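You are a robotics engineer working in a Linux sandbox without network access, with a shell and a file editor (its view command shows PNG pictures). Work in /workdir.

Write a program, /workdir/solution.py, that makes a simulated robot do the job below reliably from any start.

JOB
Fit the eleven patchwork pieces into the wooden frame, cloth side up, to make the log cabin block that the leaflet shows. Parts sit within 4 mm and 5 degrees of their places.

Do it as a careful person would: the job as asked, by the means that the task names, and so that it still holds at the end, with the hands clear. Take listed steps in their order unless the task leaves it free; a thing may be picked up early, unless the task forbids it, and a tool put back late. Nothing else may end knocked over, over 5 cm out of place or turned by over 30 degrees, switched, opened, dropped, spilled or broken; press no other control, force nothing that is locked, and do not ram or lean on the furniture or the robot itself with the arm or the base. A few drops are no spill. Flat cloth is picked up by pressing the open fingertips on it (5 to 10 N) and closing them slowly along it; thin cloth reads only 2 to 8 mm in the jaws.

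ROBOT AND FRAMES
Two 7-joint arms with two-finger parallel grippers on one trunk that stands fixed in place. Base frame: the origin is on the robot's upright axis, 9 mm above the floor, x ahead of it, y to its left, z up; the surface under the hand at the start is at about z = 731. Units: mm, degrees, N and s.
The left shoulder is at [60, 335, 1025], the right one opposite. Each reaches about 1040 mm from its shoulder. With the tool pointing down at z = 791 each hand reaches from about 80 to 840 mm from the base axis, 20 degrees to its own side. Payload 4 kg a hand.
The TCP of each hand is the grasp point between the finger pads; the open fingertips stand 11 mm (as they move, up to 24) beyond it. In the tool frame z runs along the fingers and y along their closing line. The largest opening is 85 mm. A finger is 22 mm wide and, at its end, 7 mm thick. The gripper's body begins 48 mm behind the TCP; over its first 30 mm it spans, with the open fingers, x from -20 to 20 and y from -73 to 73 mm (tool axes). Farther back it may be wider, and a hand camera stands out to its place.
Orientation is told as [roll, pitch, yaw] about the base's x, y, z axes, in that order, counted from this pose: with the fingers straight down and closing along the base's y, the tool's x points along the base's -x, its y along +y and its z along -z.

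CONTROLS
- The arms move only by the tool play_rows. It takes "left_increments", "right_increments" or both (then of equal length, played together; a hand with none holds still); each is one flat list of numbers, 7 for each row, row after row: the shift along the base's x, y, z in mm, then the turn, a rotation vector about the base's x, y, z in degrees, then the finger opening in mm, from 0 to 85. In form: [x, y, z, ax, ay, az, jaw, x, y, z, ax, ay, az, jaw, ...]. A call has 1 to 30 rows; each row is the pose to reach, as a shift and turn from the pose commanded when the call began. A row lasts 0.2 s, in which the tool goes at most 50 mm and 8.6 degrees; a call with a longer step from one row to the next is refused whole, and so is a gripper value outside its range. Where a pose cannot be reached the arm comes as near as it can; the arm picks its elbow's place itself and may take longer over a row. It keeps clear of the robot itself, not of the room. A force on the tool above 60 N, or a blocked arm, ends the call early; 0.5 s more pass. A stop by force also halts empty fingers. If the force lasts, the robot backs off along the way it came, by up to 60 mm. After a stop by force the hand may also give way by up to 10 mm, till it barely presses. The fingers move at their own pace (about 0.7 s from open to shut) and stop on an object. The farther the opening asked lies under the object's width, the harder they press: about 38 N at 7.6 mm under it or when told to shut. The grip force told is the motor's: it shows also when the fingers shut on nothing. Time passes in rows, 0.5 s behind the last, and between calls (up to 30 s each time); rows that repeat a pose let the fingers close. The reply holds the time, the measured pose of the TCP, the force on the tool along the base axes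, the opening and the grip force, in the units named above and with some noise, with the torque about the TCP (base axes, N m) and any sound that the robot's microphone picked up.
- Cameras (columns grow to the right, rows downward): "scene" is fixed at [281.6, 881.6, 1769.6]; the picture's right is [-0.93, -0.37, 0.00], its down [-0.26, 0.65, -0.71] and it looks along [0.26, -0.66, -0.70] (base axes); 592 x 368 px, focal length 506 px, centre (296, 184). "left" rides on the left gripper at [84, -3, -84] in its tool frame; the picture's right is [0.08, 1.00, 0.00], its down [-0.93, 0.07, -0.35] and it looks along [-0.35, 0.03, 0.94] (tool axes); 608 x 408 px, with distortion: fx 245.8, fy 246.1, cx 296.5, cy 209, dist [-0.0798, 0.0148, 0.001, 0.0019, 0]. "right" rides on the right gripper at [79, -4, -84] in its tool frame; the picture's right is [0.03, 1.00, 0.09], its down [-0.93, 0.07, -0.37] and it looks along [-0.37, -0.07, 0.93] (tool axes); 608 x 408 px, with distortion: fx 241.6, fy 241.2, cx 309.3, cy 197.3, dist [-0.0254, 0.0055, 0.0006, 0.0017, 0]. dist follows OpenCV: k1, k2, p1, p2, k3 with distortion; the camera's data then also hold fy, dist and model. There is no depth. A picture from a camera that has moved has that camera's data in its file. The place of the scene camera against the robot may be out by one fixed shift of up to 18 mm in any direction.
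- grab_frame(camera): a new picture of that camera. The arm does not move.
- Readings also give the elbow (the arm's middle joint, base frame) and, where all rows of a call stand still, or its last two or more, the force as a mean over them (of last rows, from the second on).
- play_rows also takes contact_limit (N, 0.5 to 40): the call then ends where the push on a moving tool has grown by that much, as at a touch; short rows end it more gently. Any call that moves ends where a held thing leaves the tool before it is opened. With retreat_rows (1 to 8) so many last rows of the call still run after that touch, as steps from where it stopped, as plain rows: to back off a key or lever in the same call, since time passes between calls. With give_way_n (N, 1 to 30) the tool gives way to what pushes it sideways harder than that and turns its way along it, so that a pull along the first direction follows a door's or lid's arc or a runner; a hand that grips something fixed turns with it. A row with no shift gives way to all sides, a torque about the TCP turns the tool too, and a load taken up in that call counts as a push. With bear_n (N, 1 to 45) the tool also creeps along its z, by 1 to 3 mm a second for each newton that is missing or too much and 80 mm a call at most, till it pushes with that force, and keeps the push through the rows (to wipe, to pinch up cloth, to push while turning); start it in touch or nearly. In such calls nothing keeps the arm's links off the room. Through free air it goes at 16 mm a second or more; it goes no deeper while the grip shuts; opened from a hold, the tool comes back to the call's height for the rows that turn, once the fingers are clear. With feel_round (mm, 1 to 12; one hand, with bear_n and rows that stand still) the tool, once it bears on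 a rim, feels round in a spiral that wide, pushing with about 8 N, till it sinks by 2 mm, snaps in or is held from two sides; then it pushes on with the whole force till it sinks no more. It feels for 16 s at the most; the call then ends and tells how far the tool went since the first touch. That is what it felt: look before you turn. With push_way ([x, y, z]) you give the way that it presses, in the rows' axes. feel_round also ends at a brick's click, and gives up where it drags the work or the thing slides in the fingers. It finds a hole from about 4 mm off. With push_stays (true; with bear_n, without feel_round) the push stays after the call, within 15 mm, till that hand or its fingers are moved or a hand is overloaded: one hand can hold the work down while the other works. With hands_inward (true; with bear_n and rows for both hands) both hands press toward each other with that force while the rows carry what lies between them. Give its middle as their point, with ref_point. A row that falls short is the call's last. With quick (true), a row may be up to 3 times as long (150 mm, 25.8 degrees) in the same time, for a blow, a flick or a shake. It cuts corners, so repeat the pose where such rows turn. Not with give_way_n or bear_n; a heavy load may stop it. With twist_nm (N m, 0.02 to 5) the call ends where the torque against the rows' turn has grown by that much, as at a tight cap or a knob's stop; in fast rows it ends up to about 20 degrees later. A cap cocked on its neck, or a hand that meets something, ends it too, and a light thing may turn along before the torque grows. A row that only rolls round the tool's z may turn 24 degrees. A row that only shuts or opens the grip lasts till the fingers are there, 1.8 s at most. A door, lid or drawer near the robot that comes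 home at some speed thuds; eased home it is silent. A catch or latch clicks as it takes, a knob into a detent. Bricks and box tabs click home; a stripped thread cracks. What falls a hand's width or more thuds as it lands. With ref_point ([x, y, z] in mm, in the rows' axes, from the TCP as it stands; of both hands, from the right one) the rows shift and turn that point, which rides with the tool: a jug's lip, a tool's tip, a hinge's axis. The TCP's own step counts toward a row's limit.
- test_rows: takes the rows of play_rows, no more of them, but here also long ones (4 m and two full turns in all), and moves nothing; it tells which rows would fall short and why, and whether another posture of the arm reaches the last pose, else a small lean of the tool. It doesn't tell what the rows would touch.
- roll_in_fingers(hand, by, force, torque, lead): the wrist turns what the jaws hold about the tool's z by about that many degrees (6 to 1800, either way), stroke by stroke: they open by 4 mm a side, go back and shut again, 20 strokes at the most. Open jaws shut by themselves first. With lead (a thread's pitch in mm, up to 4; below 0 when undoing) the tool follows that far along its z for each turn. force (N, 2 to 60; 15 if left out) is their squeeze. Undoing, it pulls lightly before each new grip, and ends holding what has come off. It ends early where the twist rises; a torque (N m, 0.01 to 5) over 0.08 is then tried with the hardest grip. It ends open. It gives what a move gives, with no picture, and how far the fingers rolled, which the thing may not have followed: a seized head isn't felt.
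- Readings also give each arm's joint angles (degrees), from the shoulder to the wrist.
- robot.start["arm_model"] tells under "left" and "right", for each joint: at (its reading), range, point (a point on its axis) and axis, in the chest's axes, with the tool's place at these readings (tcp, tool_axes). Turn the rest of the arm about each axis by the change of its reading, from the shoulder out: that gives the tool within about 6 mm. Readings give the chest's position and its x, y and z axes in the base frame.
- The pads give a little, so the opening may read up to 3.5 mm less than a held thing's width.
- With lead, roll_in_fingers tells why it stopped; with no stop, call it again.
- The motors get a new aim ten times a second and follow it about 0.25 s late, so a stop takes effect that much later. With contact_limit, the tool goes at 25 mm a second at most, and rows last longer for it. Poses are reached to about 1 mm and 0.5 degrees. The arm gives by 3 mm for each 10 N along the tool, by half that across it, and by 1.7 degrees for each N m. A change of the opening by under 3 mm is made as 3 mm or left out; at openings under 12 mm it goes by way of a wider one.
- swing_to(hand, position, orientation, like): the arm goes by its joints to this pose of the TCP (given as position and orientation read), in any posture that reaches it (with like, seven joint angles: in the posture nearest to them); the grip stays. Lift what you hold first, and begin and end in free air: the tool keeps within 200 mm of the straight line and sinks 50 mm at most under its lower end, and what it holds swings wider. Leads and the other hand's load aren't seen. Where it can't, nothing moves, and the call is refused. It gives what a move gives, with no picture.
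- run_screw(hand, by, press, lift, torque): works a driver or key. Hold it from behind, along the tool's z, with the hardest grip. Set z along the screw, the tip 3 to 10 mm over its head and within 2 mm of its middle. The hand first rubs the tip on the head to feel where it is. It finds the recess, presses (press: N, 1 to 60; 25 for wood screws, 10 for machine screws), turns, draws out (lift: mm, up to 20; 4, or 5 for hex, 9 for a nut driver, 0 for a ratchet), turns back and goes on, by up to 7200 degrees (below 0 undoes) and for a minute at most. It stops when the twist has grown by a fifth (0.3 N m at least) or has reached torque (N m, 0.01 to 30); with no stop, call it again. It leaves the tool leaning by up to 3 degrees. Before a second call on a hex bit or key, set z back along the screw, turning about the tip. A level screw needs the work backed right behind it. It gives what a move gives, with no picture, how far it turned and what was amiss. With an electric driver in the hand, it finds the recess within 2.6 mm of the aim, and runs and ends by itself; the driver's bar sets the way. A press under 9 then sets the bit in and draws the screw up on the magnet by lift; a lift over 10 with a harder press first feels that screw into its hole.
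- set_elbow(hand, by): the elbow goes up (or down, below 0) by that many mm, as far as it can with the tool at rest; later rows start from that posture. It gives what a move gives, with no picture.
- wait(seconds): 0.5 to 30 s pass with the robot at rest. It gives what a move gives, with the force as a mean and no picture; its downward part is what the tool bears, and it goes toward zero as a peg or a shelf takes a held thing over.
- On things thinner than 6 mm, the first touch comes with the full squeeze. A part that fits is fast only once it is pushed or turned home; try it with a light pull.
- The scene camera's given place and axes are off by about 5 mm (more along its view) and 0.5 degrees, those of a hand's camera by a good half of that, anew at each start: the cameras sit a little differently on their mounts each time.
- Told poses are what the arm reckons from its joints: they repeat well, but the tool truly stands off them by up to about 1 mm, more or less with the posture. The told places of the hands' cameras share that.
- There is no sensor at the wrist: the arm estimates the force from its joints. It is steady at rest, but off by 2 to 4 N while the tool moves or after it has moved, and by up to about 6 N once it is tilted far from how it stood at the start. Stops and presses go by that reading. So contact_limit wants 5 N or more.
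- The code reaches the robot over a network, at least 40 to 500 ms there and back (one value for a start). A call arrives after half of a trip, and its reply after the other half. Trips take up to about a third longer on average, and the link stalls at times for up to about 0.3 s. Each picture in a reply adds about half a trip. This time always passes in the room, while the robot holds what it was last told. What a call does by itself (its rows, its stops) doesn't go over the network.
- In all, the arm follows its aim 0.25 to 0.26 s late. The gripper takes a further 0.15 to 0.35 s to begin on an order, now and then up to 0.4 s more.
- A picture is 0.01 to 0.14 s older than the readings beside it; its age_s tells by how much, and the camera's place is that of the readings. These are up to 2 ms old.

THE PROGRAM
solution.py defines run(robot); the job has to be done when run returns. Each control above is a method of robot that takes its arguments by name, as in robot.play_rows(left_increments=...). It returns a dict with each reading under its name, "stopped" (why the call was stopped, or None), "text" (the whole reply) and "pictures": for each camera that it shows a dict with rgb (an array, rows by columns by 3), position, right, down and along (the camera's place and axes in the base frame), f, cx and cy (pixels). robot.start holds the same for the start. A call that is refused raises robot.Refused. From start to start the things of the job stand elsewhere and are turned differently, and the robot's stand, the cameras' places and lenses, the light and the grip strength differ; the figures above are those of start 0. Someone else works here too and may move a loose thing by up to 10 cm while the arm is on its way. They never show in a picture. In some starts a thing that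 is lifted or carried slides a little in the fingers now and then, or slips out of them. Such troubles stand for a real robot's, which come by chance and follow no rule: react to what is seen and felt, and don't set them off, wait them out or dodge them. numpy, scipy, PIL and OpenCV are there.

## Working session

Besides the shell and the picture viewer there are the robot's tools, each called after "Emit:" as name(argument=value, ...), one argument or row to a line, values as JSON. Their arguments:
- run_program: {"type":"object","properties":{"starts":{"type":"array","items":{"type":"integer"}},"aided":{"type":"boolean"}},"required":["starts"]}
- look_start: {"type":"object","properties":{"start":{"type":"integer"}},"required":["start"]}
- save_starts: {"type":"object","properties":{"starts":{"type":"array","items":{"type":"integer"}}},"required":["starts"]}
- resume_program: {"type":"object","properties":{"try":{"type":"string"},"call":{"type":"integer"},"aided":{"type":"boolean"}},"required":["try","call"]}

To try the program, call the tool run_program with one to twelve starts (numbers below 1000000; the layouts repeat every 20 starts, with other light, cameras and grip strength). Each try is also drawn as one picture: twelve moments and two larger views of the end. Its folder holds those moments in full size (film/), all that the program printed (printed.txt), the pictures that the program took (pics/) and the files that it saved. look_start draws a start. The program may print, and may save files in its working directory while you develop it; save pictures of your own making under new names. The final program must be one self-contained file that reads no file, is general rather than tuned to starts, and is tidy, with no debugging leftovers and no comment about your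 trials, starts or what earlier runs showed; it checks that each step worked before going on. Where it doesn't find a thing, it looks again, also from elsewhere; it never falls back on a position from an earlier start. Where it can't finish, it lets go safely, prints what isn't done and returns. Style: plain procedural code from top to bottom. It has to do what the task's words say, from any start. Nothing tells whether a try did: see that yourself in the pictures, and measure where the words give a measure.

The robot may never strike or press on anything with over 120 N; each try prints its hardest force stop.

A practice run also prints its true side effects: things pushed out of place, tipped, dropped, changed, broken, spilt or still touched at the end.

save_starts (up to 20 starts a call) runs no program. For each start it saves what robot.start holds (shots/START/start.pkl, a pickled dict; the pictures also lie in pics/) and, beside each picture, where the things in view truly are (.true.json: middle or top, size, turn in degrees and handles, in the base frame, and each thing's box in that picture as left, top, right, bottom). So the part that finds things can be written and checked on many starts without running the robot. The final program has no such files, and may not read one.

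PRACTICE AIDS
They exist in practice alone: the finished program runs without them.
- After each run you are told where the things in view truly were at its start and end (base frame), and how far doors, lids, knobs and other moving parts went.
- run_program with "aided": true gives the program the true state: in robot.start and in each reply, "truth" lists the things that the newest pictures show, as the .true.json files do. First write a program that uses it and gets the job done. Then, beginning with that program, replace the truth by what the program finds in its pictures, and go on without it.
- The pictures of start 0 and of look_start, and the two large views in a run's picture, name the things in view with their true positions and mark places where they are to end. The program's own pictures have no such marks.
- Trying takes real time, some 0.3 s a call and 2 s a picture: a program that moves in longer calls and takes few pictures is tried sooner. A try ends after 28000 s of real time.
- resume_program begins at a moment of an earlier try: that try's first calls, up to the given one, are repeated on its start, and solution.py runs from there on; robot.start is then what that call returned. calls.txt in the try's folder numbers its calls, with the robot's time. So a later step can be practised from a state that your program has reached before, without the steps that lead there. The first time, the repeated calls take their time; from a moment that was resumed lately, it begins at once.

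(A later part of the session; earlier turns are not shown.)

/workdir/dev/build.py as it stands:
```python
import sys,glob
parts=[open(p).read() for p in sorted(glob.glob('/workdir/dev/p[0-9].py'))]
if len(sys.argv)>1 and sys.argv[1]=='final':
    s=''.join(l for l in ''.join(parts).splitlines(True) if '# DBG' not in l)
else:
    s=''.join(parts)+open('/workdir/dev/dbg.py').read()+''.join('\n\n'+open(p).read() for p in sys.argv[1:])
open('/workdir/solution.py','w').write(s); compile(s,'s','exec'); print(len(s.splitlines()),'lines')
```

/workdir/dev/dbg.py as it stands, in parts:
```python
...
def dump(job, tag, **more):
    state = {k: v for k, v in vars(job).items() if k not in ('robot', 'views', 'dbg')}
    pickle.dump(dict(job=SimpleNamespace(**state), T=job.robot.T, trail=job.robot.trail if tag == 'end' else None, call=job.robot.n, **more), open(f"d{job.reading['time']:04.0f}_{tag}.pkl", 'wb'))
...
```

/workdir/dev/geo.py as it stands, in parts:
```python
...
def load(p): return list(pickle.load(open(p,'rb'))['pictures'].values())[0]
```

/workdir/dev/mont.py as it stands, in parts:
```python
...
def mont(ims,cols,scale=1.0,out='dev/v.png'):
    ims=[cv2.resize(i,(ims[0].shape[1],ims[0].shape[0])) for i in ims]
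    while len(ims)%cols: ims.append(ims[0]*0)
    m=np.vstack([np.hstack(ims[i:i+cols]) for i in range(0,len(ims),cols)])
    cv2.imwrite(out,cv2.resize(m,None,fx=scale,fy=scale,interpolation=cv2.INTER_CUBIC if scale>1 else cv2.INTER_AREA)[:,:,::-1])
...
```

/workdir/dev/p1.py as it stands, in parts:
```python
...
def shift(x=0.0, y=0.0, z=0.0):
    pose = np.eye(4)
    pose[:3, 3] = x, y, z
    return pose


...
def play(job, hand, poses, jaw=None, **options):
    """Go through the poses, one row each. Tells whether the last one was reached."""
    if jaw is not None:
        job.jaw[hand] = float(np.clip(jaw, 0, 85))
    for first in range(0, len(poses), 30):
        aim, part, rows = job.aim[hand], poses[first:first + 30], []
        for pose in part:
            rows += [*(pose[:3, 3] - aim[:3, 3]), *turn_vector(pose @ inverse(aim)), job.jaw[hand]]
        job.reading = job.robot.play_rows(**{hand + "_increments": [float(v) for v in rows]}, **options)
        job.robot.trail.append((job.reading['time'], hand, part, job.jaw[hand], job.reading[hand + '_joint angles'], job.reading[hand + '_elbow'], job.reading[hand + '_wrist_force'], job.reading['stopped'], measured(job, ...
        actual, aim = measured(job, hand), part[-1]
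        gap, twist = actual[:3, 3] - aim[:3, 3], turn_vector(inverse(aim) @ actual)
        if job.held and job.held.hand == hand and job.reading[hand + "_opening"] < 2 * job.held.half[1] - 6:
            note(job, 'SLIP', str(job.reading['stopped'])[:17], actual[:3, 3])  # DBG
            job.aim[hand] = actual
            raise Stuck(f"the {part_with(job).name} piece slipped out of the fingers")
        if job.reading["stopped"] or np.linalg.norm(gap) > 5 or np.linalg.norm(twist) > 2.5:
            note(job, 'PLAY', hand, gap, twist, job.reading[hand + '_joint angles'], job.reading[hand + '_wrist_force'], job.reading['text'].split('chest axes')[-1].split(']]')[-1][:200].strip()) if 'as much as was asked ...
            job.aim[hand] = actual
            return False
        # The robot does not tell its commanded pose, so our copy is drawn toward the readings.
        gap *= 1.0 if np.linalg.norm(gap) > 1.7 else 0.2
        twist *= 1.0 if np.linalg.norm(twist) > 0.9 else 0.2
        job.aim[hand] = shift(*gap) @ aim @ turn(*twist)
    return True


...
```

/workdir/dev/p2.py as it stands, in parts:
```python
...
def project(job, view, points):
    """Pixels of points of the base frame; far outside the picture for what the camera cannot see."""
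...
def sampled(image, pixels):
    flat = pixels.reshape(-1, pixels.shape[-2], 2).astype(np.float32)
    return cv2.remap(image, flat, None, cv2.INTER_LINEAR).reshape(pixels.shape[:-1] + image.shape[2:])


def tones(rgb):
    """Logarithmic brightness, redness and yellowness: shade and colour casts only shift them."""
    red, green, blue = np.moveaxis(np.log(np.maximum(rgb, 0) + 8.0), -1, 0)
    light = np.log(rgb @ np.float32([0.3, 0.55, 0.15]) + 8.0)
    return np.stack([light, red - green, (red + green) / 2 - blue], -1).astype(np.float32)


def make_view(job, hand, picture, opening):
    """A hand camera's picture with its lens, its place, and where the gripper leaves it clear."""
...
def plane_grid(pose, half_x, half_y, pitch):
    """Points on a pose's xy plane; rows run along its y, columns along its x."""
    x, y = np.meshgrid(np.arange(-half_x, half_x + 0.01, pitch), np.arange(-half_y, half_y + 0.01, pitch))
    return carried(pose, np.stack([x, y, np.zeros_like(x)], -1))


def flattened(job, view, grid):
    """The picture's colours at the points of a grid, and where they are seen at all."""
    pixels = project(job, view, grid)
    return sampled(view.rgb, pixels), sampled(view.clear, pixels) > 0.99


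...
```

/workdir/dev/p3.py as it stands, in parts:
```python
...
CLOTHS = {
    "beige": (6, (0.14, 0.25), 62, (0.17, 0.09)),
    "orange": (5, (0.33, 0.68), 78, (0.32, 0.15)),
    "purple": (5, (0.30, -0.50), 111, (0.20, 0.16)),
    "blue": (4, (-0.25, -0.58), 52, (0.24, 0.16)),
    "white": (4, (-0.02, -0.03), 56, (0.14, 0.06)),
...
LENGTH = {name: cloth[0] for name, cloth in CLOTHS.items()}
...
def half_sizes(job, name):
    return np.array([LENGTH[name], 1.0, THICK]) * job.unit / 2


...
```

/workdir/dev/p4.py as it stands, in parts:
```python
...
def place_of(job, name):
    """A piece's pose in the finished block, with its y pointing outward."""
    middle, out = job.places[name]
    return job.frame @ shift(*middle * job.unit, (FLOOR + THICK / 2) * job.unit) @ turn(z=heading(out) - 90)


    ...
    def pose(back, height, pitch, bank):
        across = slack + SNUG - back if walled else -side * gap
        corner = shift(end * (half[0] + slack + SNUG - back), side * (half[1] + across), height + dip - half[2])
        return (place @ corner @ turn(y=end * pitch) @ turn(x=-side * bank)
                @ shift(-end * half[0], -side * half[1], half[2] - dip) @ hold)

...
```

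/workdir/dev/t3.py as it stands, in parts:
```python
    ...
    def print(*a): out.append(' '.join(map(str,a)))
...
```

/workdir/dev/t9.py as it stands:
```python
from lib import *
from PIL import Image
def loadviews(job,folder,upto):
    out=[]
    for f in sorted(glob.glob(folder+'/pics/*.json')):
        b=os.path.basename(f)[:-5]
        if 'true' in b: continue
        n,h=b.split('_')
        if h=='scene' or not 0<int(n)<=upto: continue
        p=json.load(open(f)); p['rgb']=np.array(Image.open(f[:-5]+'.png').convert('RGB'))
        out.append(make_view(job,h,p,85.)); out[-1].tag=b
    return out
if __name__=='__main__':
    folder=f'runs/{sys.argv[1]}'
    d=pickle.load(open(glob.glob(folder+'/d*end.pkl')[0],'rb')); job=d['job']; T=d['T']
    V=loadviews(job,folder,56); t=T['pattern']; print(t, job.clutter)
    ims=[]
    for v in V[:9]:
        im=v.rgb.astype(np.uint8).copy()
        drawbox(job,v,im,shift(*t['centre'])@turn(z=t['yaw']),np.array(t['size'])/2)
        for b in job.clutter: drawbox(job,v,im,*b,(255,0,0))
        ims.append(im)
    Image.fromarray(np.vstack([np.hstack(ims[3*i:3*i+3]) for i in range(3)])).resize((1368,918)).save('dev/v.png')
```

View /workdir/dev/v.png

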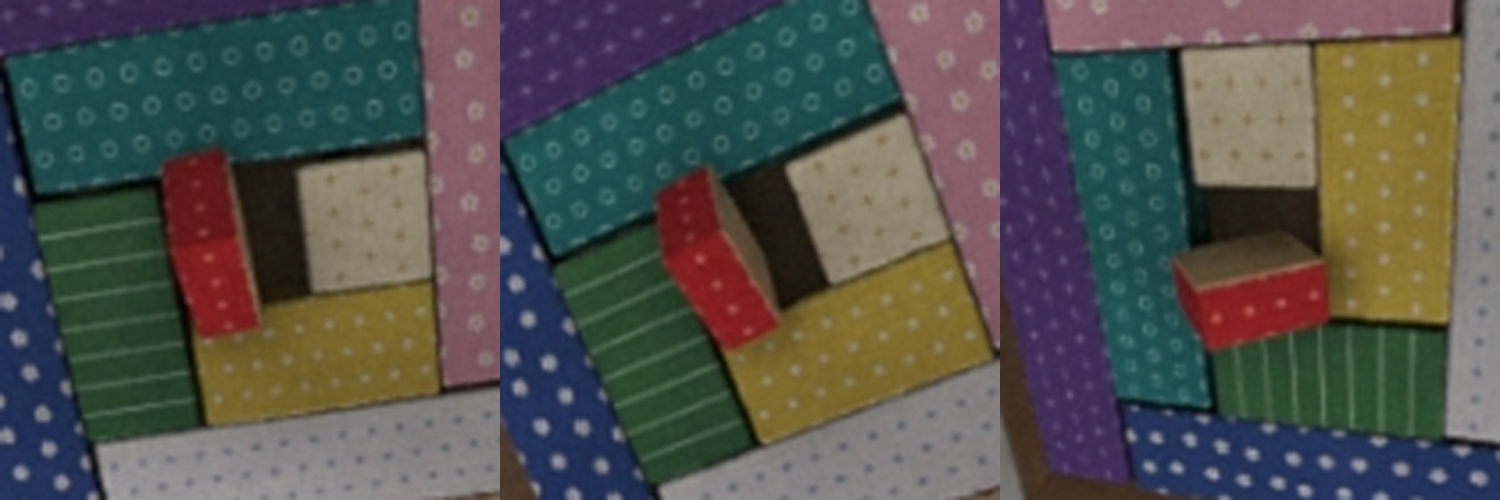

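```bash
cd /workdir; for d in runs/0*; do if grep -q "fitted" $d/printed.txt 2>/dev/null; then echo "$(basename $d) $(grep -c 'slipped' $d/printed.txt) $(grep -h 'SLIP\|slipped' $d/printed.txt | sed 's/Trouble: the//; s/piece slipped out of the fingers//; s/stopped in//' | tr '\n' ' ')"; fi; done | awk '{n++; if ($2>0) print} END {print n}'
```

```text
014_start7 2 [436] SLIP  row 7 (left hand): the held thing left the tool; the commanded pose is now the measured one [643.7 254.6 820.8]  white  [748] SLIP  row 9 (right hand): the held thing left the tool; the commanded pose is now the measured one [717.4 -77.1 824.7]  yellow  
015_start8 1 [534] SLIP  row 6 (right hand): the held thing left the tool; the commanded pose is now the measured one [585.7  52.  816.3]  cream  
016_start7 1 [153] SLIP  row 12 (right hand): the held thing left the tool; the commanded pose is now the measured one [ 640.6 -306.9  834.3]  beige  
017_start69 1 [119] SLIP  row 16 [580.   91.4 815. ]  beige  
017_start70 3 [152] SLIP  row 8  [590.5  10.5 816. ]  beige  [777] SLIP  row 3  [ 470.  -145.2  800.4]  cream  [843] SLIP  row 21 [663.7 -15.4 785.5]  cream  
024_start159 1 [738] SLIP  row 21 [724.4 101.2 805.4]  red  
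025_start58 1 [189] SLIP  row 3  [ 742.1 -306.3  809.5]  orange  
026_start58 2 [276] SLIP  row 3  [ 562.8 -275.6  809.6]  blue  [711] SLIP  row 12 [690.1 -12.3 816.3]  red  
48
```

```bash
cd /workdir; cat > dev/x2.py <<'E'
_play = play
_rng = None
_drop = {}
def play(job, hand, poses, jaw=None, **options):
    global _rng
    if _rng is None: _rng = np.random.default_rng(int(abs(job.robot.start['left_position'][0] * 1000 + job.robot.start['right_position'][1] * 10)))
    held = job.held
    if held and held.hand == hand and LENGTH[held.name] <= DROP_MAX:
        st = _drop.setdefault(held.name, dict(n=0, left=None, id=None))
        if st['id'] is not held:
            st['id'] = held; st['left'] = int(_rng.integers(4, 26)) if st['n'] < DROP_TIMES else 9999
        if st['left'] <= len(poses) and not options:
            _play(job, hand, poses[:st['left']], jaw)
            st['n'] += 1
            w = 2 * held.half[1]
            job.robot.play_rows(**{hand + '_increments': [0, 0, 0, 0, 0, 0, float(w + 6)]})
            return _play(job, hand, [job.aim[hand]] * 2, jaw)
        if not options: st['left'] -= len(poses)
    return _play(job, hand, poses, jaw, **options)
DROP_MAX, DROP_TIMES = 6, 1
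_sight = sight
def sight(job, hand, name):
    fresh = job.pieces[name].conviction == 0
    ok = _sight(job, hand, name)
    t = job.robot.T.get(name)
    if t and t['tilt'] > 25: print('TILT', name, t['centre'], t['tilt'], ok)
    return ok
_note = note
def note(job, *w):
    if w[0] not in ('SLIP', 'set aside', 'bearings', 'swung', 'indirect', 'direct', 'sight', 'corrected', 'slid'): _note(job, *w)
_attempted = attempted
def attempted(job, step, *a):
    try: step(job, *a)
    except (Stuck, job.robot.Refused) as trouble:
        if 'slipped' not in str(trouble): print('Trouble', trouble)
        if 'not found' in str(trouble) or 'cannot be reached' in str(trouble):
            dump(job, 'end'); print({k: v['n'] for k, v in _drop.items()}); raise SystemExit
_run = run
def run(robot):
    try: _run(robot); print('drops', sum(v['n'] for v in _drop.values()))
    except SystemExit: pass
E
python3 dev/build.py dev/x2.py
```

```text
2028 lines
```

Emit:
run_program(
  starts=[0,2,3,4,5,6],
  aided=true,
)

```text
start 0: the program ran to its end; ended at 992 s after 498 calls; force stops 0; side effects: none; picture: runs/027_start0/film.png
truly, at the start (base frame, mm): red patchwork square middle [557.0, 61.0, 748.0], turned 172.0 degrees; cream patchwork square middle [521.0, -110.0, 748.0], turned -38.0 degrees; yellow patchwork strip middle [805.0, -247.0, 748.0], turned -133.0 degrees; green patchwork strip middle [873.0, 243.0, 748.0], turned -72.0 degrees; teal patchwork strip middle [736.0, -294.0, 748.0], turned 160.0 degrees; pink patchwork strip middle [702.0, 116.0, 748.0], turned 179.0 degrees; white patchwork strip middle [733.0, 179.0, 748.0], turned -179.0 degrees; blue patchwork strip middle [578.0, -220.0, 748.0], turned 147.0 degrees; purple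 patchwork strip middle [772.0, 309.0, 748.0], turned 112.0 degrees; orange patchwork strip middle [660.0, -333.0, 748.0], turned -23.0 degrees; beige patchwork strip middle [644.0, -407.0, 748.0], turned 151.0 degrees; wooden block frame middle [687.0, -59.0, 747.0], turned -97.0 degrees; red-edged project board middle [687.0, -59.0, 736.0], turned -97.0 degrees
truly, at the end (base frame, mm): red patchwork square middle [705.0, -46.0, 753.0], turned 174.0 degrees; yellow patchwork strip middle [669.0, -60.0, 753.0], turned -97.0 degrees; teal patchwork strip middle [737.0, -52.0, 753.0], turned -97.0 degrees; pink patchwork strip middle [696.0, -112.0, 753.0], turned 173.0 degrees; white patchwork strip middle [638.0, -55.0, 753.0], turned 83.0 degrees; blue patchwork strip middle [696.0, 19.0, 753.0], turned -7.0 degrees; purple patchwork strip middle [769.0, -54.0, 753.0], turned 83.0 degrees; orange patchwork strip middle [692.0, -143.0, 753.0], turned 173.0 degrees; beige patchwork strip middle [606.0, -52.0, 753.0], turned 83.0 degrees; pattern binder middle [865.0, -563.0, 900.0], turned -78.0 degrees; case middle [764.0, 687.0, 757.0], turned -97.0 degrees
[240] confirm orange 5.09 0.66 [-0.1  6.6 -0.  -0.3] [-0.1  5.1  6.2 24.  -0.4  0.6]
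[268] confirm orange 5.71 0.61 [ 0.7  6.6 -0.  -0.3] [ 0.9  5.3  6.2 24.  -0.5  0.5]
{'leaflet': 0.91, 'second': 0.46, 'frame': 0.95, 'confirm': 0.67, 'colour': 1.0}
All eleven pieces are fitted.
drops 10

start 2: the program ran to its end; ended at 902 s after 482 calls; force stops 0; side effects: none; picture: runs/027_start2/film.png
truly, at the start (base frame, mm): red patchwork square middle [532.0, -344.0, 757.0], turned -137.0 degrees; cream patchwork square middle [587.0, 37.0, 757.0], turned -129.0 degrees; yellow patchwork strip middle [670.0, -285.0, 757.0], turned 22.0 degrees; green patchwork strip middle [720.0, 176.0, 757.0], turned -23.0 degrees; teal patchwork strip middle [765.0, -314.0, 757.0], turned -164.0 degrees; pink patchwork strip middle [839.0, 121.0, 757.0], turned -151.0 degrees; white patchwork strip middle [544.0, -251.0, 757.0], turned 49.0 degrees; blue patchwork strip middle [881.0, 249.0, 757.0], turned -85.0 degrees; purple patchwork strip middle [692.0, -382.0, 757.0], turned 1.0 degrees; orange patchwork strip middle [722.0, 225.0, 757.0], turned 161.0 degrees; beige patchwork strip middle [759.0, -483.0, 756.0], turned 26.0 degrees; pattern binder middle [828.0, -627.0, 911.0], turned -91.0 degrees
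truly, at the end (base frame, mm): red patchwork square middle [734.0, -76.0, 762.0], turned -10.0 degrees; cream patchwork square middle [728.0, -107.0, 762.0], turned -11.0 degrees; yellow patchwork strip middle [700.0, -85.0, 762.0], turned -101.0 degrees; green patchwork strip middle [726.0, -41.0, 762.0], turned -10.0 degrees; teal patchwork strip middle [768.0, -81.0, 762.0], turned -100.0 degrees; pink patchwork strip middle [724.0, -137.0, 762.0], turned 169.0 degrees; white patchwork strip middle [670.0, -78.0, 762.0], turned 79.0 degrees; blue patchwork strip middle [733.0, -9.0, 762.0], turned 169.0 degrees; purple patchwork strip middle [798.0, -87.0, 762.0], turned -101.0 degrees; orange patchwork strip middle [718.0, -168.0, 762.0], turned 169.0 degrees; beige patchwork strip middle [639.0, -72.0, 762.0], turned 79.0 degrees; pattern binder middle [828.0, -627.0, 911.0], turned -91.0 degrees
TILT beige [655.0, -325.0, 763.0] 36 False
TILT beige [655.0, -325.0, 763.0] 36 True
TILT red [643.0, -202.0, 764.0] 44 True
{'leaflet': 0.82, 'second': 0.44, 'frame': 0.99, 'confirm': 0.82, 'colour': 1.0}
All eleven pieces are fitted.
drops 11

start 3: the program ran to its end; ended at 900 s after 453 calls; force stops 0; side effects: none; picture: runs/027_start3/film.png
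truly, at the start (base frame, mm): red patchwork square middle [520.0, 150.0, 763.0], turned 178.0 degrees; cream patchwork square middle [504.0, -145.0, 763.0], turned -108.0 degrees; yellow patchwork strip middle [792.0, 335.0, 760.0], turned 108.0 degrees; green patchwork strip middle [678.0, -166.0, 763.0], turned -137.0 degrees; teal patchwork strip middle [765.0, 172.0, 763.0], turned 102.0 degrees; pink patchwork strip middle [777.0, -294.0, 763.0], turned 8.0 degrees; white patchwork strip middle [622.0, 244.0, 763.0], turned 45.0 degrees; blue patchwork strip middle [548.0, -238.0, 763.0], turned -173.0 degrees; purple patchwork strip middle [600.0, 359.0, 763.0], turned 5.0 degrees; orange patchwork strip middle [658.0, -273.0, 763.0], turned 14.0 degrees; beige patchwork strip middle [643.0, -340.0, 763.0], turned -176.0 degrees; wooden block frame middle [625.0, 3.0, 762.0], turned -89.0 degrees; red-edged project board middle [625.0, 3.0, 750.0], turned -89.0 degrees
truly, at the end (base frame, mm): red patchwork square middle [641.0, 21.0, 768.0], turned -180.0 degrees; cream patchwork square middle [641.0, -13.0, 768.0], turned -89.0 degrees; yellow patchwork strip middle [608.0, 5.0, 768.0], turned 90.0 degrees; green patchwork strip middle [625.0, 53.0, 768.0], turned 0.0 degrees; teal patchwork strip middle [675.0, 21.0, 768.0], turned 90.0 degrees; pink patchwork strip middle [641.0, -45.0, 768.0], turned 0.0 degrees; white patchwork strip middle [577.0, 3.0, 768.0], turned 90.0 degrees; blue patchwork strip middle [626.0, 85.0, 768.0], turned -180.0 degrees; purple patchwork strip middle [707.0, 20.0, 768.0], turned -90.0 degrees; orange patchwork strip middle [643.0, -77.0, 768.0], turned 0.0 degrees; beige patchwork strip middle [545.0, 3.0, 768.0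], turned -90.0 degrees; orange thread reel middle [395.0, 725.0, 764.0], turned -89.0 degrees; pattern binder middle [859.0, -506.0, 910.0], turned -88.0 degrees; case middle [603.0, 753.0, 773.0], turned -89.0 degrees; tomato pincushion middle [911.0, 440.0, 766.0]
TILT cream [645.0, 11.0, 775.0] 143 False
TILT cream [645.0, 11.0, 775.0] 143 True
TILT cream [620.0, 179.0, 765.0] 172 True
{'leaflet': 0.91, 'second': 0.44, 'frame': 0.98, 'confirm': 0.76, 'colour': 0.92}
All eleven pieces are fitted.
drops 8

start 4: the program ran to its end; ended at 641 s after 277 calls; force stops 0; side effects: none; picture: runs/027_start4/film.png
truly, at the start (base frame, mm): red patchwork square middle [545.0, 295.0, 748.0], turned 126.0 degrees; cream patchwork square middle [556.0, -39.0, 746.0], turned -120.0 degrees; yellow patchwork strip middle [730.0, 429.0, 748.0], turned -63.0 degrees; green patchwork strip middle [862.0, -37.0, 748.0], turned 147.0 degrees; teal patchwork strip middle [826.0, -92.0, 748.0], turned -6.0 degrees; pink patchwork strip middle [754.0, 289.0, 748.0], turned 38.0 degrees; white patchwork strip middle [632.0, -169.0, 748.0], turned 87.0 degrees; blue patchwork strip middle [711.0, 349.0, 748.0], turned -175.0 degrees; purple patchwork strip middle [764.0, -149.0, 748.0], turned -4.0 degrees; orange patchwork strip middle [731.0, 504.0, 747.0], turned -2.0 degrees; beige patchwork strip middle [779.0, -268.0, 747.0], turned -153.0 degrees; wooden block frame middle [710.0, 113.0, 747.0], turned -82.0 degrees; red-edged project board middle [710.0, 113.0, 736.0], turned -82.0 degrees
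truly, at the end (base frame, mm): cream patchwork square middle [556.0, -39.0, 746.0], turned -120.0 degrees; yellow patchwork strip middle [730.0, 429.0, 748.0], turned -63.0 degrees; green patchwork strip middle [862.0, -37.0, 748.0], turned 147.0 degrees; teal patchwork strip middle [826.0, -92.0, 748.0], turned -6.0 degrees; pink patchwork strip middle [754.0, 289.0, 748.0], turned 38.0 degrees; white patchwork strip middle [632.0, -169.0, 748.0], turned 87.0 degrees; blue patchwork strip middle [711.0, 349.0, 748.0], turned -175.0 degrees; purple patchwork strip middle [764.0, -149.0, 748.0], turned -4.0 degrees; beige patchwork strip middle [633.0, 104.0, 753.0], turned -83.0 degrees; pattern binder middle [1020.0, -372.0, 896.0], turned -94.0 degrees; orange thread reel middle [398.0, 802.0, 751.0], turned -82.0 degrees; case middle [601.0, 855.0, 760.0], turned -82.0 degrees
[288] doubtful orange [601.1 329.5 756.2] 0.25 ('true', [597.0, 323.0, 756.0], -24.0, 90)
TILT orange [597.0, 323.0, 756.0] 90 False
[308] doubtful orange [721.2 208.2 761. ] 0.22 ('true', [597.0, 323.0, 756.0], -24.0, 90)
[313] doubtful orange [581.3 329.2 755.8] 0.15 ('true', [597.0, 323.0, 756.0], -24.0, 90)
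[347] doubtful orange [745.   21.5 761. ] 0.24 ('true', [597.0, 323.0, 756.0], -24.0, 90)
[351] doubtful orange [687.8  15.5 763.1] 0.18 ('true', [597.0, 323.0, 756.0], -24.0, 90)
[368] doubtful orange [710.5 208.7 752.5] 0.27 ('true', [597.0, 323.0, 756.0], -24.0, 90)
[372] doubtful orange [751.5  23.6 752.5] 0.25 ('true', [597.0, 323.0, 756.0], -24.0, 90)
[406] doubtful orange [599.2 314.1 747.8] 0.25 ('true', [597.0, 323.0, 756.0], -24.0, 90)
[411] doubtful orange [729.5 213.8 752.5] 0.28 ('true', [597.0, 323.0, 756.0], -24.0, 90)
[427] doubtful orange [595.4 321.2 747.8] 0.19 ('true', [597.0, 323.0, 756.0], -24.0, 90)
[438] doubtful orange [610.8 130.8 761. ] 0.29 ('true', [597.0, 323.0, 756.0], -24.0, 90)
[466] doubtful orange [689.5  15.4 752.5] 0.18 ('true', [597.0, 323.0, 756.0], -24.0, 90)
[473] doubtful orange [617.7  71.8 761. ] 0.23 ('true', [597.0, 323.0, 756.0], -24.0, 90)
[484] doubtful orange [721.8 207.9 761. ] 0.26 ('true', [597.0, 323.0, 756.0], -24.0, 90)
[509] doubtful orange [745.6  22.1 761. ] 0.25 ('true', [597.0, 323.0, 756.0], -24.0, 90)
[580] doubtful orange [600.4 134.9 747.8] 0.14 ('true', [597.0, 323.0, 756.0], -24.0, 90)
[586] doubtful orange [581.2 326.5 747.8] 0.16 ('true', [597.0, 323.0, 756.0], -24.0, 90)
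[620] doubtful orange [608.1  66.6 747.8] 0.09 ('true', [597.0, 323.0, 756.0], -24.0, 90)
Trouble the orange piece was not found
{'beige': 1, 'orange': 1}

start 5: the program ran to its end; ended at 956 s after 512 calls; force stops 0; side effects: none; picture: runs/027_start5/film.png
truly, at the start (base frame, mm): red patchwork square middle [522.0, 26.0, 758.0], turned -58.0 degrees; cream patchwork square middle [597.0, -215.0, 758.0], turned 47.0 degrees; yellow patchwork strip middle [808.0, 260.0, 758.0], turned -104.0 degrees; green patchwork strip middle [733.0, -198.0, 758.0], turned -15.0 degrees; teal patchwork strip middle [733.0, 139.0, 758.0], turned -166.0 degrees; pink patchwork strip middle [782.0, -250.0, 758.0], turned -161.0 degrees; white patchwork strip middle [668.0, 174.0, 758.0], turned -146.0 degrees; blue patchwork strip middle [553.0, -318.0, 758.0], turned -83.0 degrees; purple patchwork strip middle [740.0, -330.0, 758.0], turned 6.0 degrees; orange patchwork strip middle [685.0, 323.0, 758.0], turned 157.0 degrees; beige patchwork strip middle [740.0, -408.0, 758.0], turned 3.0 degrees; wooden block frame middle [682.0, -47.0, 757.0], turned -84.0 degrees; red-edged project board middle [682.0, -47.0, 745.0], turned -84.0 degrees
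truly, at the end (base frame, mm): red patchwork square middle [695.0, -26.0, 763.0], turned -85.0 degrees; cream patchwork square middle [697.0, -59.0, 763.0], turned -175.0 degrees; yellow patchwork strip middle [664.0, -47.0, 763.0], turned 95.0 degrees; green patchwork strip middle [677.0, 3.0, 763.0], turned 5.0 degrees; teal patchwork strip middle [727.0, -25.0, 763.0], turned 95.0 degrees; pink patchwork strip middle [701.0, -90.0, 763.0], turned -175.0 degrees; white patchwork strip middle [634.0, -47.0, 763.0], turned -85.0 degrees; blue patchwork strip middle [674.0, 34.0, 763.0], turned 5.0 degrees; purple patchwork strip middle [757.0, -22.0, 763.0], turned 95.0 degrees; orange patchwork strip middle [703.0, -120.0, 763.0], turned 5.0 degrees; beige patchwork strip middle [603.0, -51.0, 763.0], turned 95.0 degrees; case middle [597.0, 699.0, 768.0], turned -84.0 degrees
TILT red [695.0, -26.0, 769.0] 35 True
[927] confirm red 10.3 0.33 [ 1.1  0.3  0.  -0.3] [ 0.1  0.6  6.8 32.   0.6 -1.4]
TILT red [695.0, -26.0, 769.0] 32 True
{'leaflet': 0.85, 'second': 0.44, 'frame': 1.0, 'confirm': 0.63, 'colour': 1.0}
All eleven pieces are fitted.
drops 9

start 6: the program ran to its end; ended at 1120 s after 609 calls; force stops 0; side effects: none; picture: runs/027_start6/film.png
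truly, at the start (base frame, mm): red patchwork square middle [539.0, 159.0, 751.0], turned -39.0 degrees; cream patchwork square middle [541.0, 101.0, 751.0], turned -80.0 degrees; yellow patchwork strip middle [812.0, 254.0, 751.0], turned 157.0 degrees; green patchwork strip middle [624.0, -251.0, 751.0], turned -132.0 degrees; teal patchwork strip middle [682.0, 110.0, 751.0], turned -159.0 degrees; pink patchwork strip middle [804.0, -308.0, 751.0], turned 75.0 degrees; white patchwork strip middle [549.0, -282.0, 751.0], turned -96.0 degrees; blue patchwork strip middle [701.0, 172.0, 751.0], turned -4.0 degrees; purple patchwork strip middle [629.0, 234.0, 751.0], turned -10.0 degrees; orange patchwork strip middle [674.0, -330.0, 751.0], turned 8.0 degrees; beige patchwork strip middle [679.0, -421.0, 751.0], turned 175.0 degrees; wooden block frame middle [668.0, -59.0, 749.0], turned -93.0 degrees; red-edged project board middle [668.0, -59.0, 738.0], turned -93.0 degrees
truly, at the end (base frame, mm): red patchwork square middle [687.0, -42.0, 756.0], turned -93.0 degrees; cream patchwork square middle [685.0, -78.0, 756.0], turned -93.0 degrees; yellow patchwork strip middle [651.0, -57.0, 756.0], turned 87.0 degrees; green patchwork strip middle [672.0, -7.0, 756.0], turned -3.0 degrees; teal patchwork strip middle [721.0, -44.0, 756.0], turned 87.0 degrees; pink patchwork strip middle [683.0, -111.0, 756.0], turned 177.0 degrees; white patchwork strip middle [617.0, -57.0, 756.0], turned -93.0 degrees; blue patchwork strip middle [674.0, 26.0, 756.0], turned -3.0 degrees; purple patchwork strip middle [754.0, -48.0, 756.0], turned -93.0 degrees; orange patchwork strip middle [681.0, -144.0, 756.0], turned -3.0 degrees; beige patchwork strip middle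 [584.0, -53.0, 756.0], turned -93.0 degrees; pattern binder middle [864.0, -624.0, 896.0], turned -96.0 degrees
[131] doubtful teal [683.  111.4 749.4] 0.95 ('true', [682.0, 110.0, 751.0], -159.0, 0)
[364] not there any more blue 0.0 [0.1 0.1 0.1 0.1] ('true', [658.0, 215.0, 751.0], -4.0, 0)
TILT red [687.0, -47.0, 763.0] 38 True
[945] confirm red 10.24 0.87 [4.9 1.4 0.  3.5] [ 5.8 -0.3  8.4 38.  -0.  -1.1]
TILT red [686.0, -48.0, 763.0] 38 True
[971] confirm red 8.37 0.62 [ 5.8 -2.4  0.  -0.2] [ 6.4 -1.4  9.4 40.  -0.1 -0.6]
TILT red [685.0, -49.0, 764.0] 40 True
{'leaflet': 0.91, 'second': 0.45, 'frame': 0.99, 'confirm': 0.71, 'colour': 1.0}
All eleven pieces are fitted.
drops 9
```

```bash
cd /workdir; export OMP_NUM_THREADS=1; ls runs/027*/d*sight.pkl; cat > dev/a.py <<'E'
from t9 import *
ims=[]
def crop(job,v,p,r):
    c=project(job,v,np.array(p,float))
    return cv2.resize(cv2.getRectSubPix(v.rgb.astype(np.uint8),(2*r,2*r),tuple(map(float,c))),(400,400),interpolation=cv2.INTER_CUBIC)
for st,n,r in ((3,'cream',60),(4,'orange',130)):
    d=[d for d in (pickle.load(open(f,'rb')) for f in sorted(glob.glob(f'runs/027_start{st}/d*sight.pkl'))) if d['name']==n][0]; job=d['job']; print(d['call'],d['T'][n],len(d['views']))
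    for v in d['views']: ims.append(crop(job,v,d['T'][n]['centre'],r))
d=pickle.load(open(glob.glob('runs/027_start3/d*end.pkl')[0],'rb')); job=d['job']
V=sorted(loadviews(job,'runs/027_start3',999),key=lambda v:v.tag)
ims.append(crop(job,V[-1],[641,-13,776],100))
for v in V[::-1]:
    if np.linalg.norm(v.told[:3,3]-[620,179,765])<215 and int(v.tag[:3])>380 and len(ims)<8 and v.told[2,3]>930: ims.append(crop(job,v,[620,179,765],60))
mont(ims,4)
E
python3 dev/a.py
```

```text
runs/027_start2/d0147_sight.pkl
runs/027_start3/d0476_sight.pkl
runs/027_start3/d0769_sight.pkl
runs/027_start4/d0277_sight.pkl
runs/027_start6/d0369_sight.pkl
386 {'name': 'cream patchwork square', 'centre': [645.0, 11.0, 775.0], 'size': [32.0, 32.0, 16.0], 'yaw': -92.0, 'tilt': 143, 'foot_top_z': [759.0, 791.0]} 2
150 {'name': 'orange patchwork strip', 'centre': [597.0, 323.0, 756.0], 'size': [151.0, 30.0, 15.0], 'yaw': -24.0, 'tilt': 90, 'foot_top_z': [741.0, 771.0]} 2
```

View /workdir/dev/v.png

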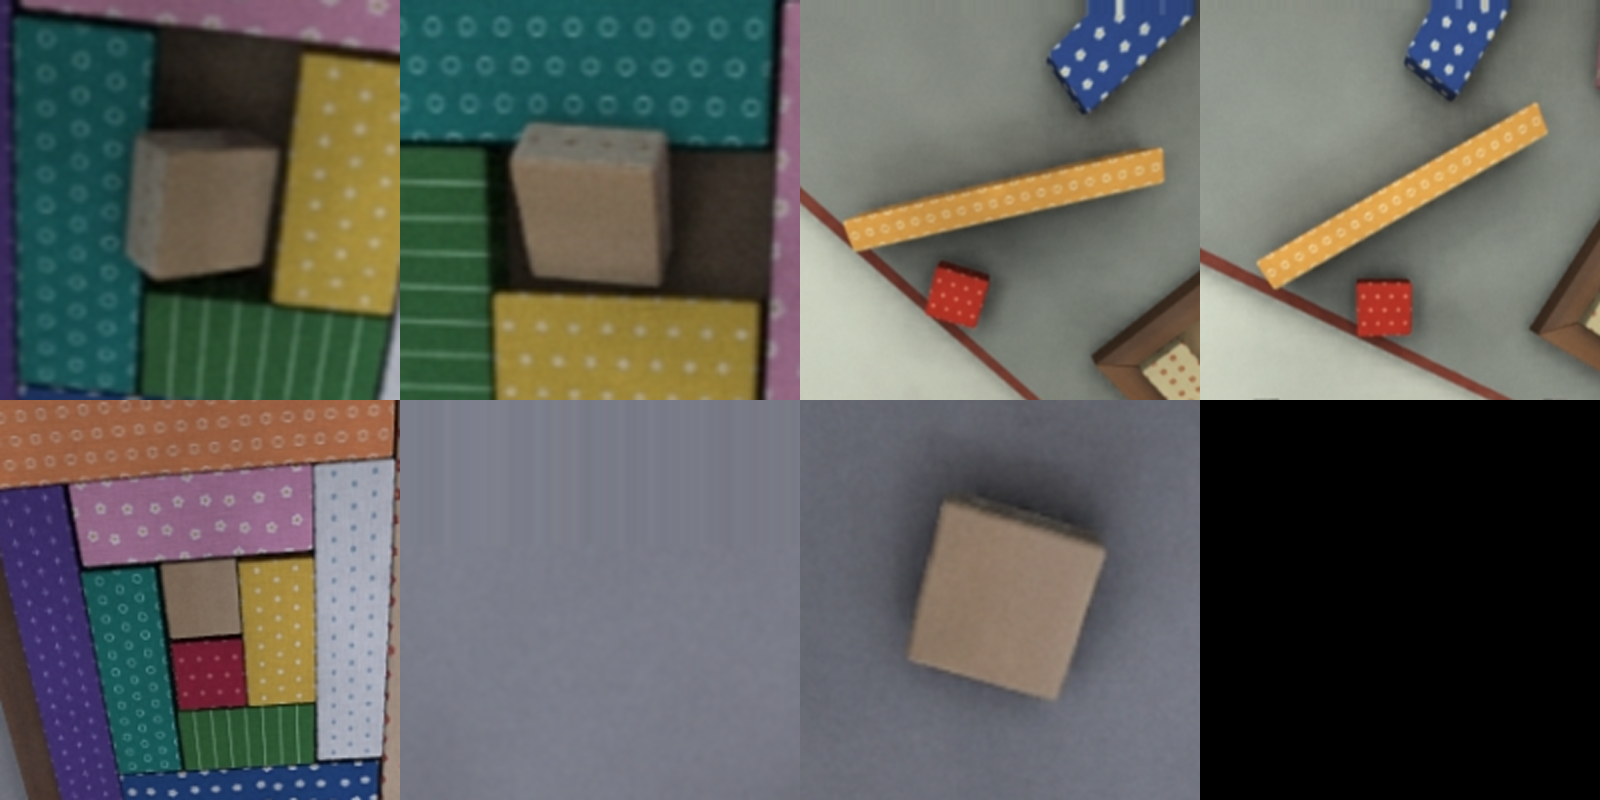

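```bash
cd /workdir; export OMP_NUM_THREADS=1; cat > dev/a.py <<'E'
from t9 import *
def feat(job,v,pose,half):
    rgb,seen=flattened(job,v,plane_grid(pose@shift(z=half[2]),half[0]-4,half[1]-4,1.0))
    if seen.mean()<.9: return None
    t=tones(cv2.GaussianBlur(rgb,(0,0),1.0)); m=t-cv2.GaussianBlur(t,(0,0),3.0)
    return np.r_[np.median(t[seen],0)-job.grey[v.hand]-[np.median(tones(v.rgb)[v.clear>0][:,0]),0,0],100*m[seen].std(0)]
for run in ('027_start3',):
    d=pickle.load(open(glob.glob(f'runs/{run}/d*end.pkl')[0],'rb')); job=d['job']
    V=sorted(loadviews(job,f'runs/{run}',999),key=lambda v:v.tag)
    print('back in place',feat(job,V[-1],place_of(job,'cream'),half_sizes(job,'cream')))
    for v in V:
        if np.linalg.norm(v.told[:3,3]-[620,179,765])<215 and int(v.tag[:3])>380 and v.told[2,3]>930:
            print(v.tag,feat(job,v,shift(620,179,765),np.array([13,13,8])))
import collections
F=collections.defaultdict(list)
for f in sorted(glob.glob('runs/02[4-7]*/d*end.pkl')):
    d=pickle.load(open(f,'rb')); job=d['job']; run=os.path.dirname(f)
    if len(job.fitted)<11 or '027_start3' in f: continue
    js=sorted([j for j in glob.glob(run+'/pics/*.json') if 'true' not in j and 'scene' not in j],key=lambda j:int(os.path.basename(j).split('_')[0]))
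    def load(j):
        p=json.load(open(j)); p['rgb']=np.array(Image.open(j[:-5]+'.png').convert('RGB')); return make_view(job,j[:-5].split('_')[-1],p,85.)
    v=load(js[-1])
    for n in CLOTHS: F[n].append(feat(job,v,job.pieces[n].pose,half_sizes(job,n)))
    for j in js[3:5]: F['floor'].append(feat(job,load(j),job.first_frame,np.array([30,30,5])))
for n,f in F.items():
    f=np.array([x for x in f if x is not None]); print(n.ljust(7),len(f),np.percentile(f,[0,50,100],axis=0).T.round(2).tolist())
E
python3 dev/a.py
```

```text
back in place [-0.09  0.17  0.28  0.59  0.26  0.32]
458_left [0.01 0.17 0.27 0.47 0.19 0.28]
483_left None
beige   19 [[0.02, 0.18, 0.3], [0.05, 0.11, 0.14], [0.12, 0.22, 0.28], [4.05, 5.41, 6.39], [2.29, 3.71, 6.23], [1.08, 2.66, 4.15]]
orange  19 [[-0.07, 0.01, 0.18], [0.28, 0.34, 0.44], [0.46, 0.61, 0.88], [2.07, 2.74, 3.07], [1.2, 1.86, 2.63], [2.38, 4.2, 6.51]]
purple  19 [[-0.7, -0.57, -0.3], [0.17, 0.28, 0.39], [-0.58, -0.49, -0.45], [3.4, 4.61, 5.28], [1.0, 1.42, 1.9], [1.48, 2.1, 2.52]]
blue    19 [[-0.76, -0.53, -0.23], [-0.52, -0.32, -0.19], [-0.78, -0.68, -0.59], [14.66, 16.16, 17.02], [4.39, 6.65, 11.14], [10.27, 12.31, 14.82]]
white   19 [[0.19, 0.4, 0.48], [-0.08, -0.02, 0.02], [-0.11, -0.03, -0.01], [1.31, 1.8, 2.14], [0.28, 0.51, 0.82], [0.42, 0.74, 1.0]]
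pink    19 [[-0.04, 0.09, 0.28], [0.21, 0.3, 0.36], [-0.08, 0.01, 0.08], [2.82, 3.35, 3.68], [2.42, 3.04, 4.05], [0.25, 0.51, 1.16]]
teal    19 [[-0.52, -0.41, -0.19], [-1.13, -0.82, -0.71], [-0.62, -0.47, -0.35], [4.06, 5.45, 6.09], [4.36, 6.56, 10.61], [2.49, 3.48, 4.98]]
green   19 [[-0.6, -0.39, -0.08], [-0.59, -0.49, -0.45], [0.04, 0.1, 0.29], [4.13, 5.79, 7.14], [2.02, 3.6, 4.71], [0.29, 0.87, 4.19]]
yellow  19 [[-0.16, 0.16, 0.32], [0.06, 0.11, 0.18], [0.62, 0.77, 1.01], [1.71, 2.13, 2.3], [0.33, 0.54, 1.07], [3.98, 6.97, 9.89]]
cream   19 [[0.03, 0.25, 0.44], [-0.05, 0.03, 0.07], [0.05, 0.13, 0.17], [1.07, 1.52, 1.89], [0.23, 0.34, 0.54], [0.43, 0.62, 1.06]]
red     19 [[-0.81, -0.58, -0.34], [0.89, 1.03, 1.32], [0.24, 0.55, 0.82], [4.07, 5.06, 5.48], [4.1, 5.43, 7.77], [0.34, 1.77, 4.81]]
floor   38 [[-0.3, -0.08, 0.11], [0.12, 0.14, 0.24], [0.24, 0.31, 0.4], [0.43, 0.73, 1.57], [0.2, 0.34, 0.79], [0.24, 0.37, 0.95]]
```

```bash
cd /workdir; export OMP_NUM_THREADS=1; python3 - <<'E'
s=open('dev/a.py').read()
a=s.index('def feat'); b=s.index('for run in')
s=s[:a]+'''def feat(job,v,pose,half):
    px=project(job,v,plane_grid(pose@shift(z=half[2]),half[0]-5,half[1]-5,1.0)); seen=sampled(v.clear,px)>.99
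    if seen.mean()<.9: return None
    if not hasattr(v,'m'):
        light=np.sqrt(v.rgb.mean(-1)); v.m=np.abs(cv2.GaussianBlur(light,(0,0),0.9)-cv2.GaussianBlur(light,(0,0),1.8))
    top=sampled(v.m,px)[seen]
    return np.r_[np.sqrt((top**2).mean())/np.median(v.m[v.clear>0]),np.percentile(top,90)/np.median(v.m[v.clear>0]),100*np.percentile(top,90)]
'''+s[b:]
open('dev/a.py','w').write(s)
E
python3 dev/a.py
```

```text
back in place [0.96 1.32 4.06]
458_left [1.2  1.84 2.68]
483_left None
beige   19 [[4.55, 9.02, 14.91], [6.28, 13.71, 24.26], [19.98, 30.39, 40.36]]
orange  19 [[2.86, 5.37, 7.84], [4.44, 8.7, 12.5], [13.99, 17.9, 21.74]]
purple  19 [[3.27, 5.81, 9.6], [4.94, 8.84, 14.19], [15.35, 20.76, 24.83]]
blue    19 [[11.38, 20.02, 29.09], [19.1, 31.81, 47.3], [59.19, 70.05, 87.08]]
white   19 [[2.48, 4.25, 7.53], [4.3, 6.86, 12.7], [10.97, 15.0, 20.26]]
pink    19 [[2.94, 4.96, 7.54], [4.84, 7.81, 13.23], [14.26, 17.56, 21.4]]
teal    19 [[4.33, 8.4, 12.73], [6.89, 13.23, 20.44], [21.9, 28.73, 36.25]]
green   19 [[6.06, 9.11, 14.28], [8.54, 13.26, 23.98], [19.95, 29.2, 41.45]]
yellow  19 [[3.26, 5.14, 7.84], [5.0, 8.52, 13.05], [14.01, 18.48, 22.13]]
cream   19 [[2.48, 3.73, 6.87], [3.65, 5.75, 10.93], [8.92, 12.99, 17.49]]
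red     19 [[4.31, 6.97, 10.91], [7.11, 11.46, 17.14], [18.31, 23.26, 27.73]]
floor   38 [[0.68, 0.88, 1.21], [1.08, 1.39, 1.95], [1.95, 3.5, 7.32]]
```

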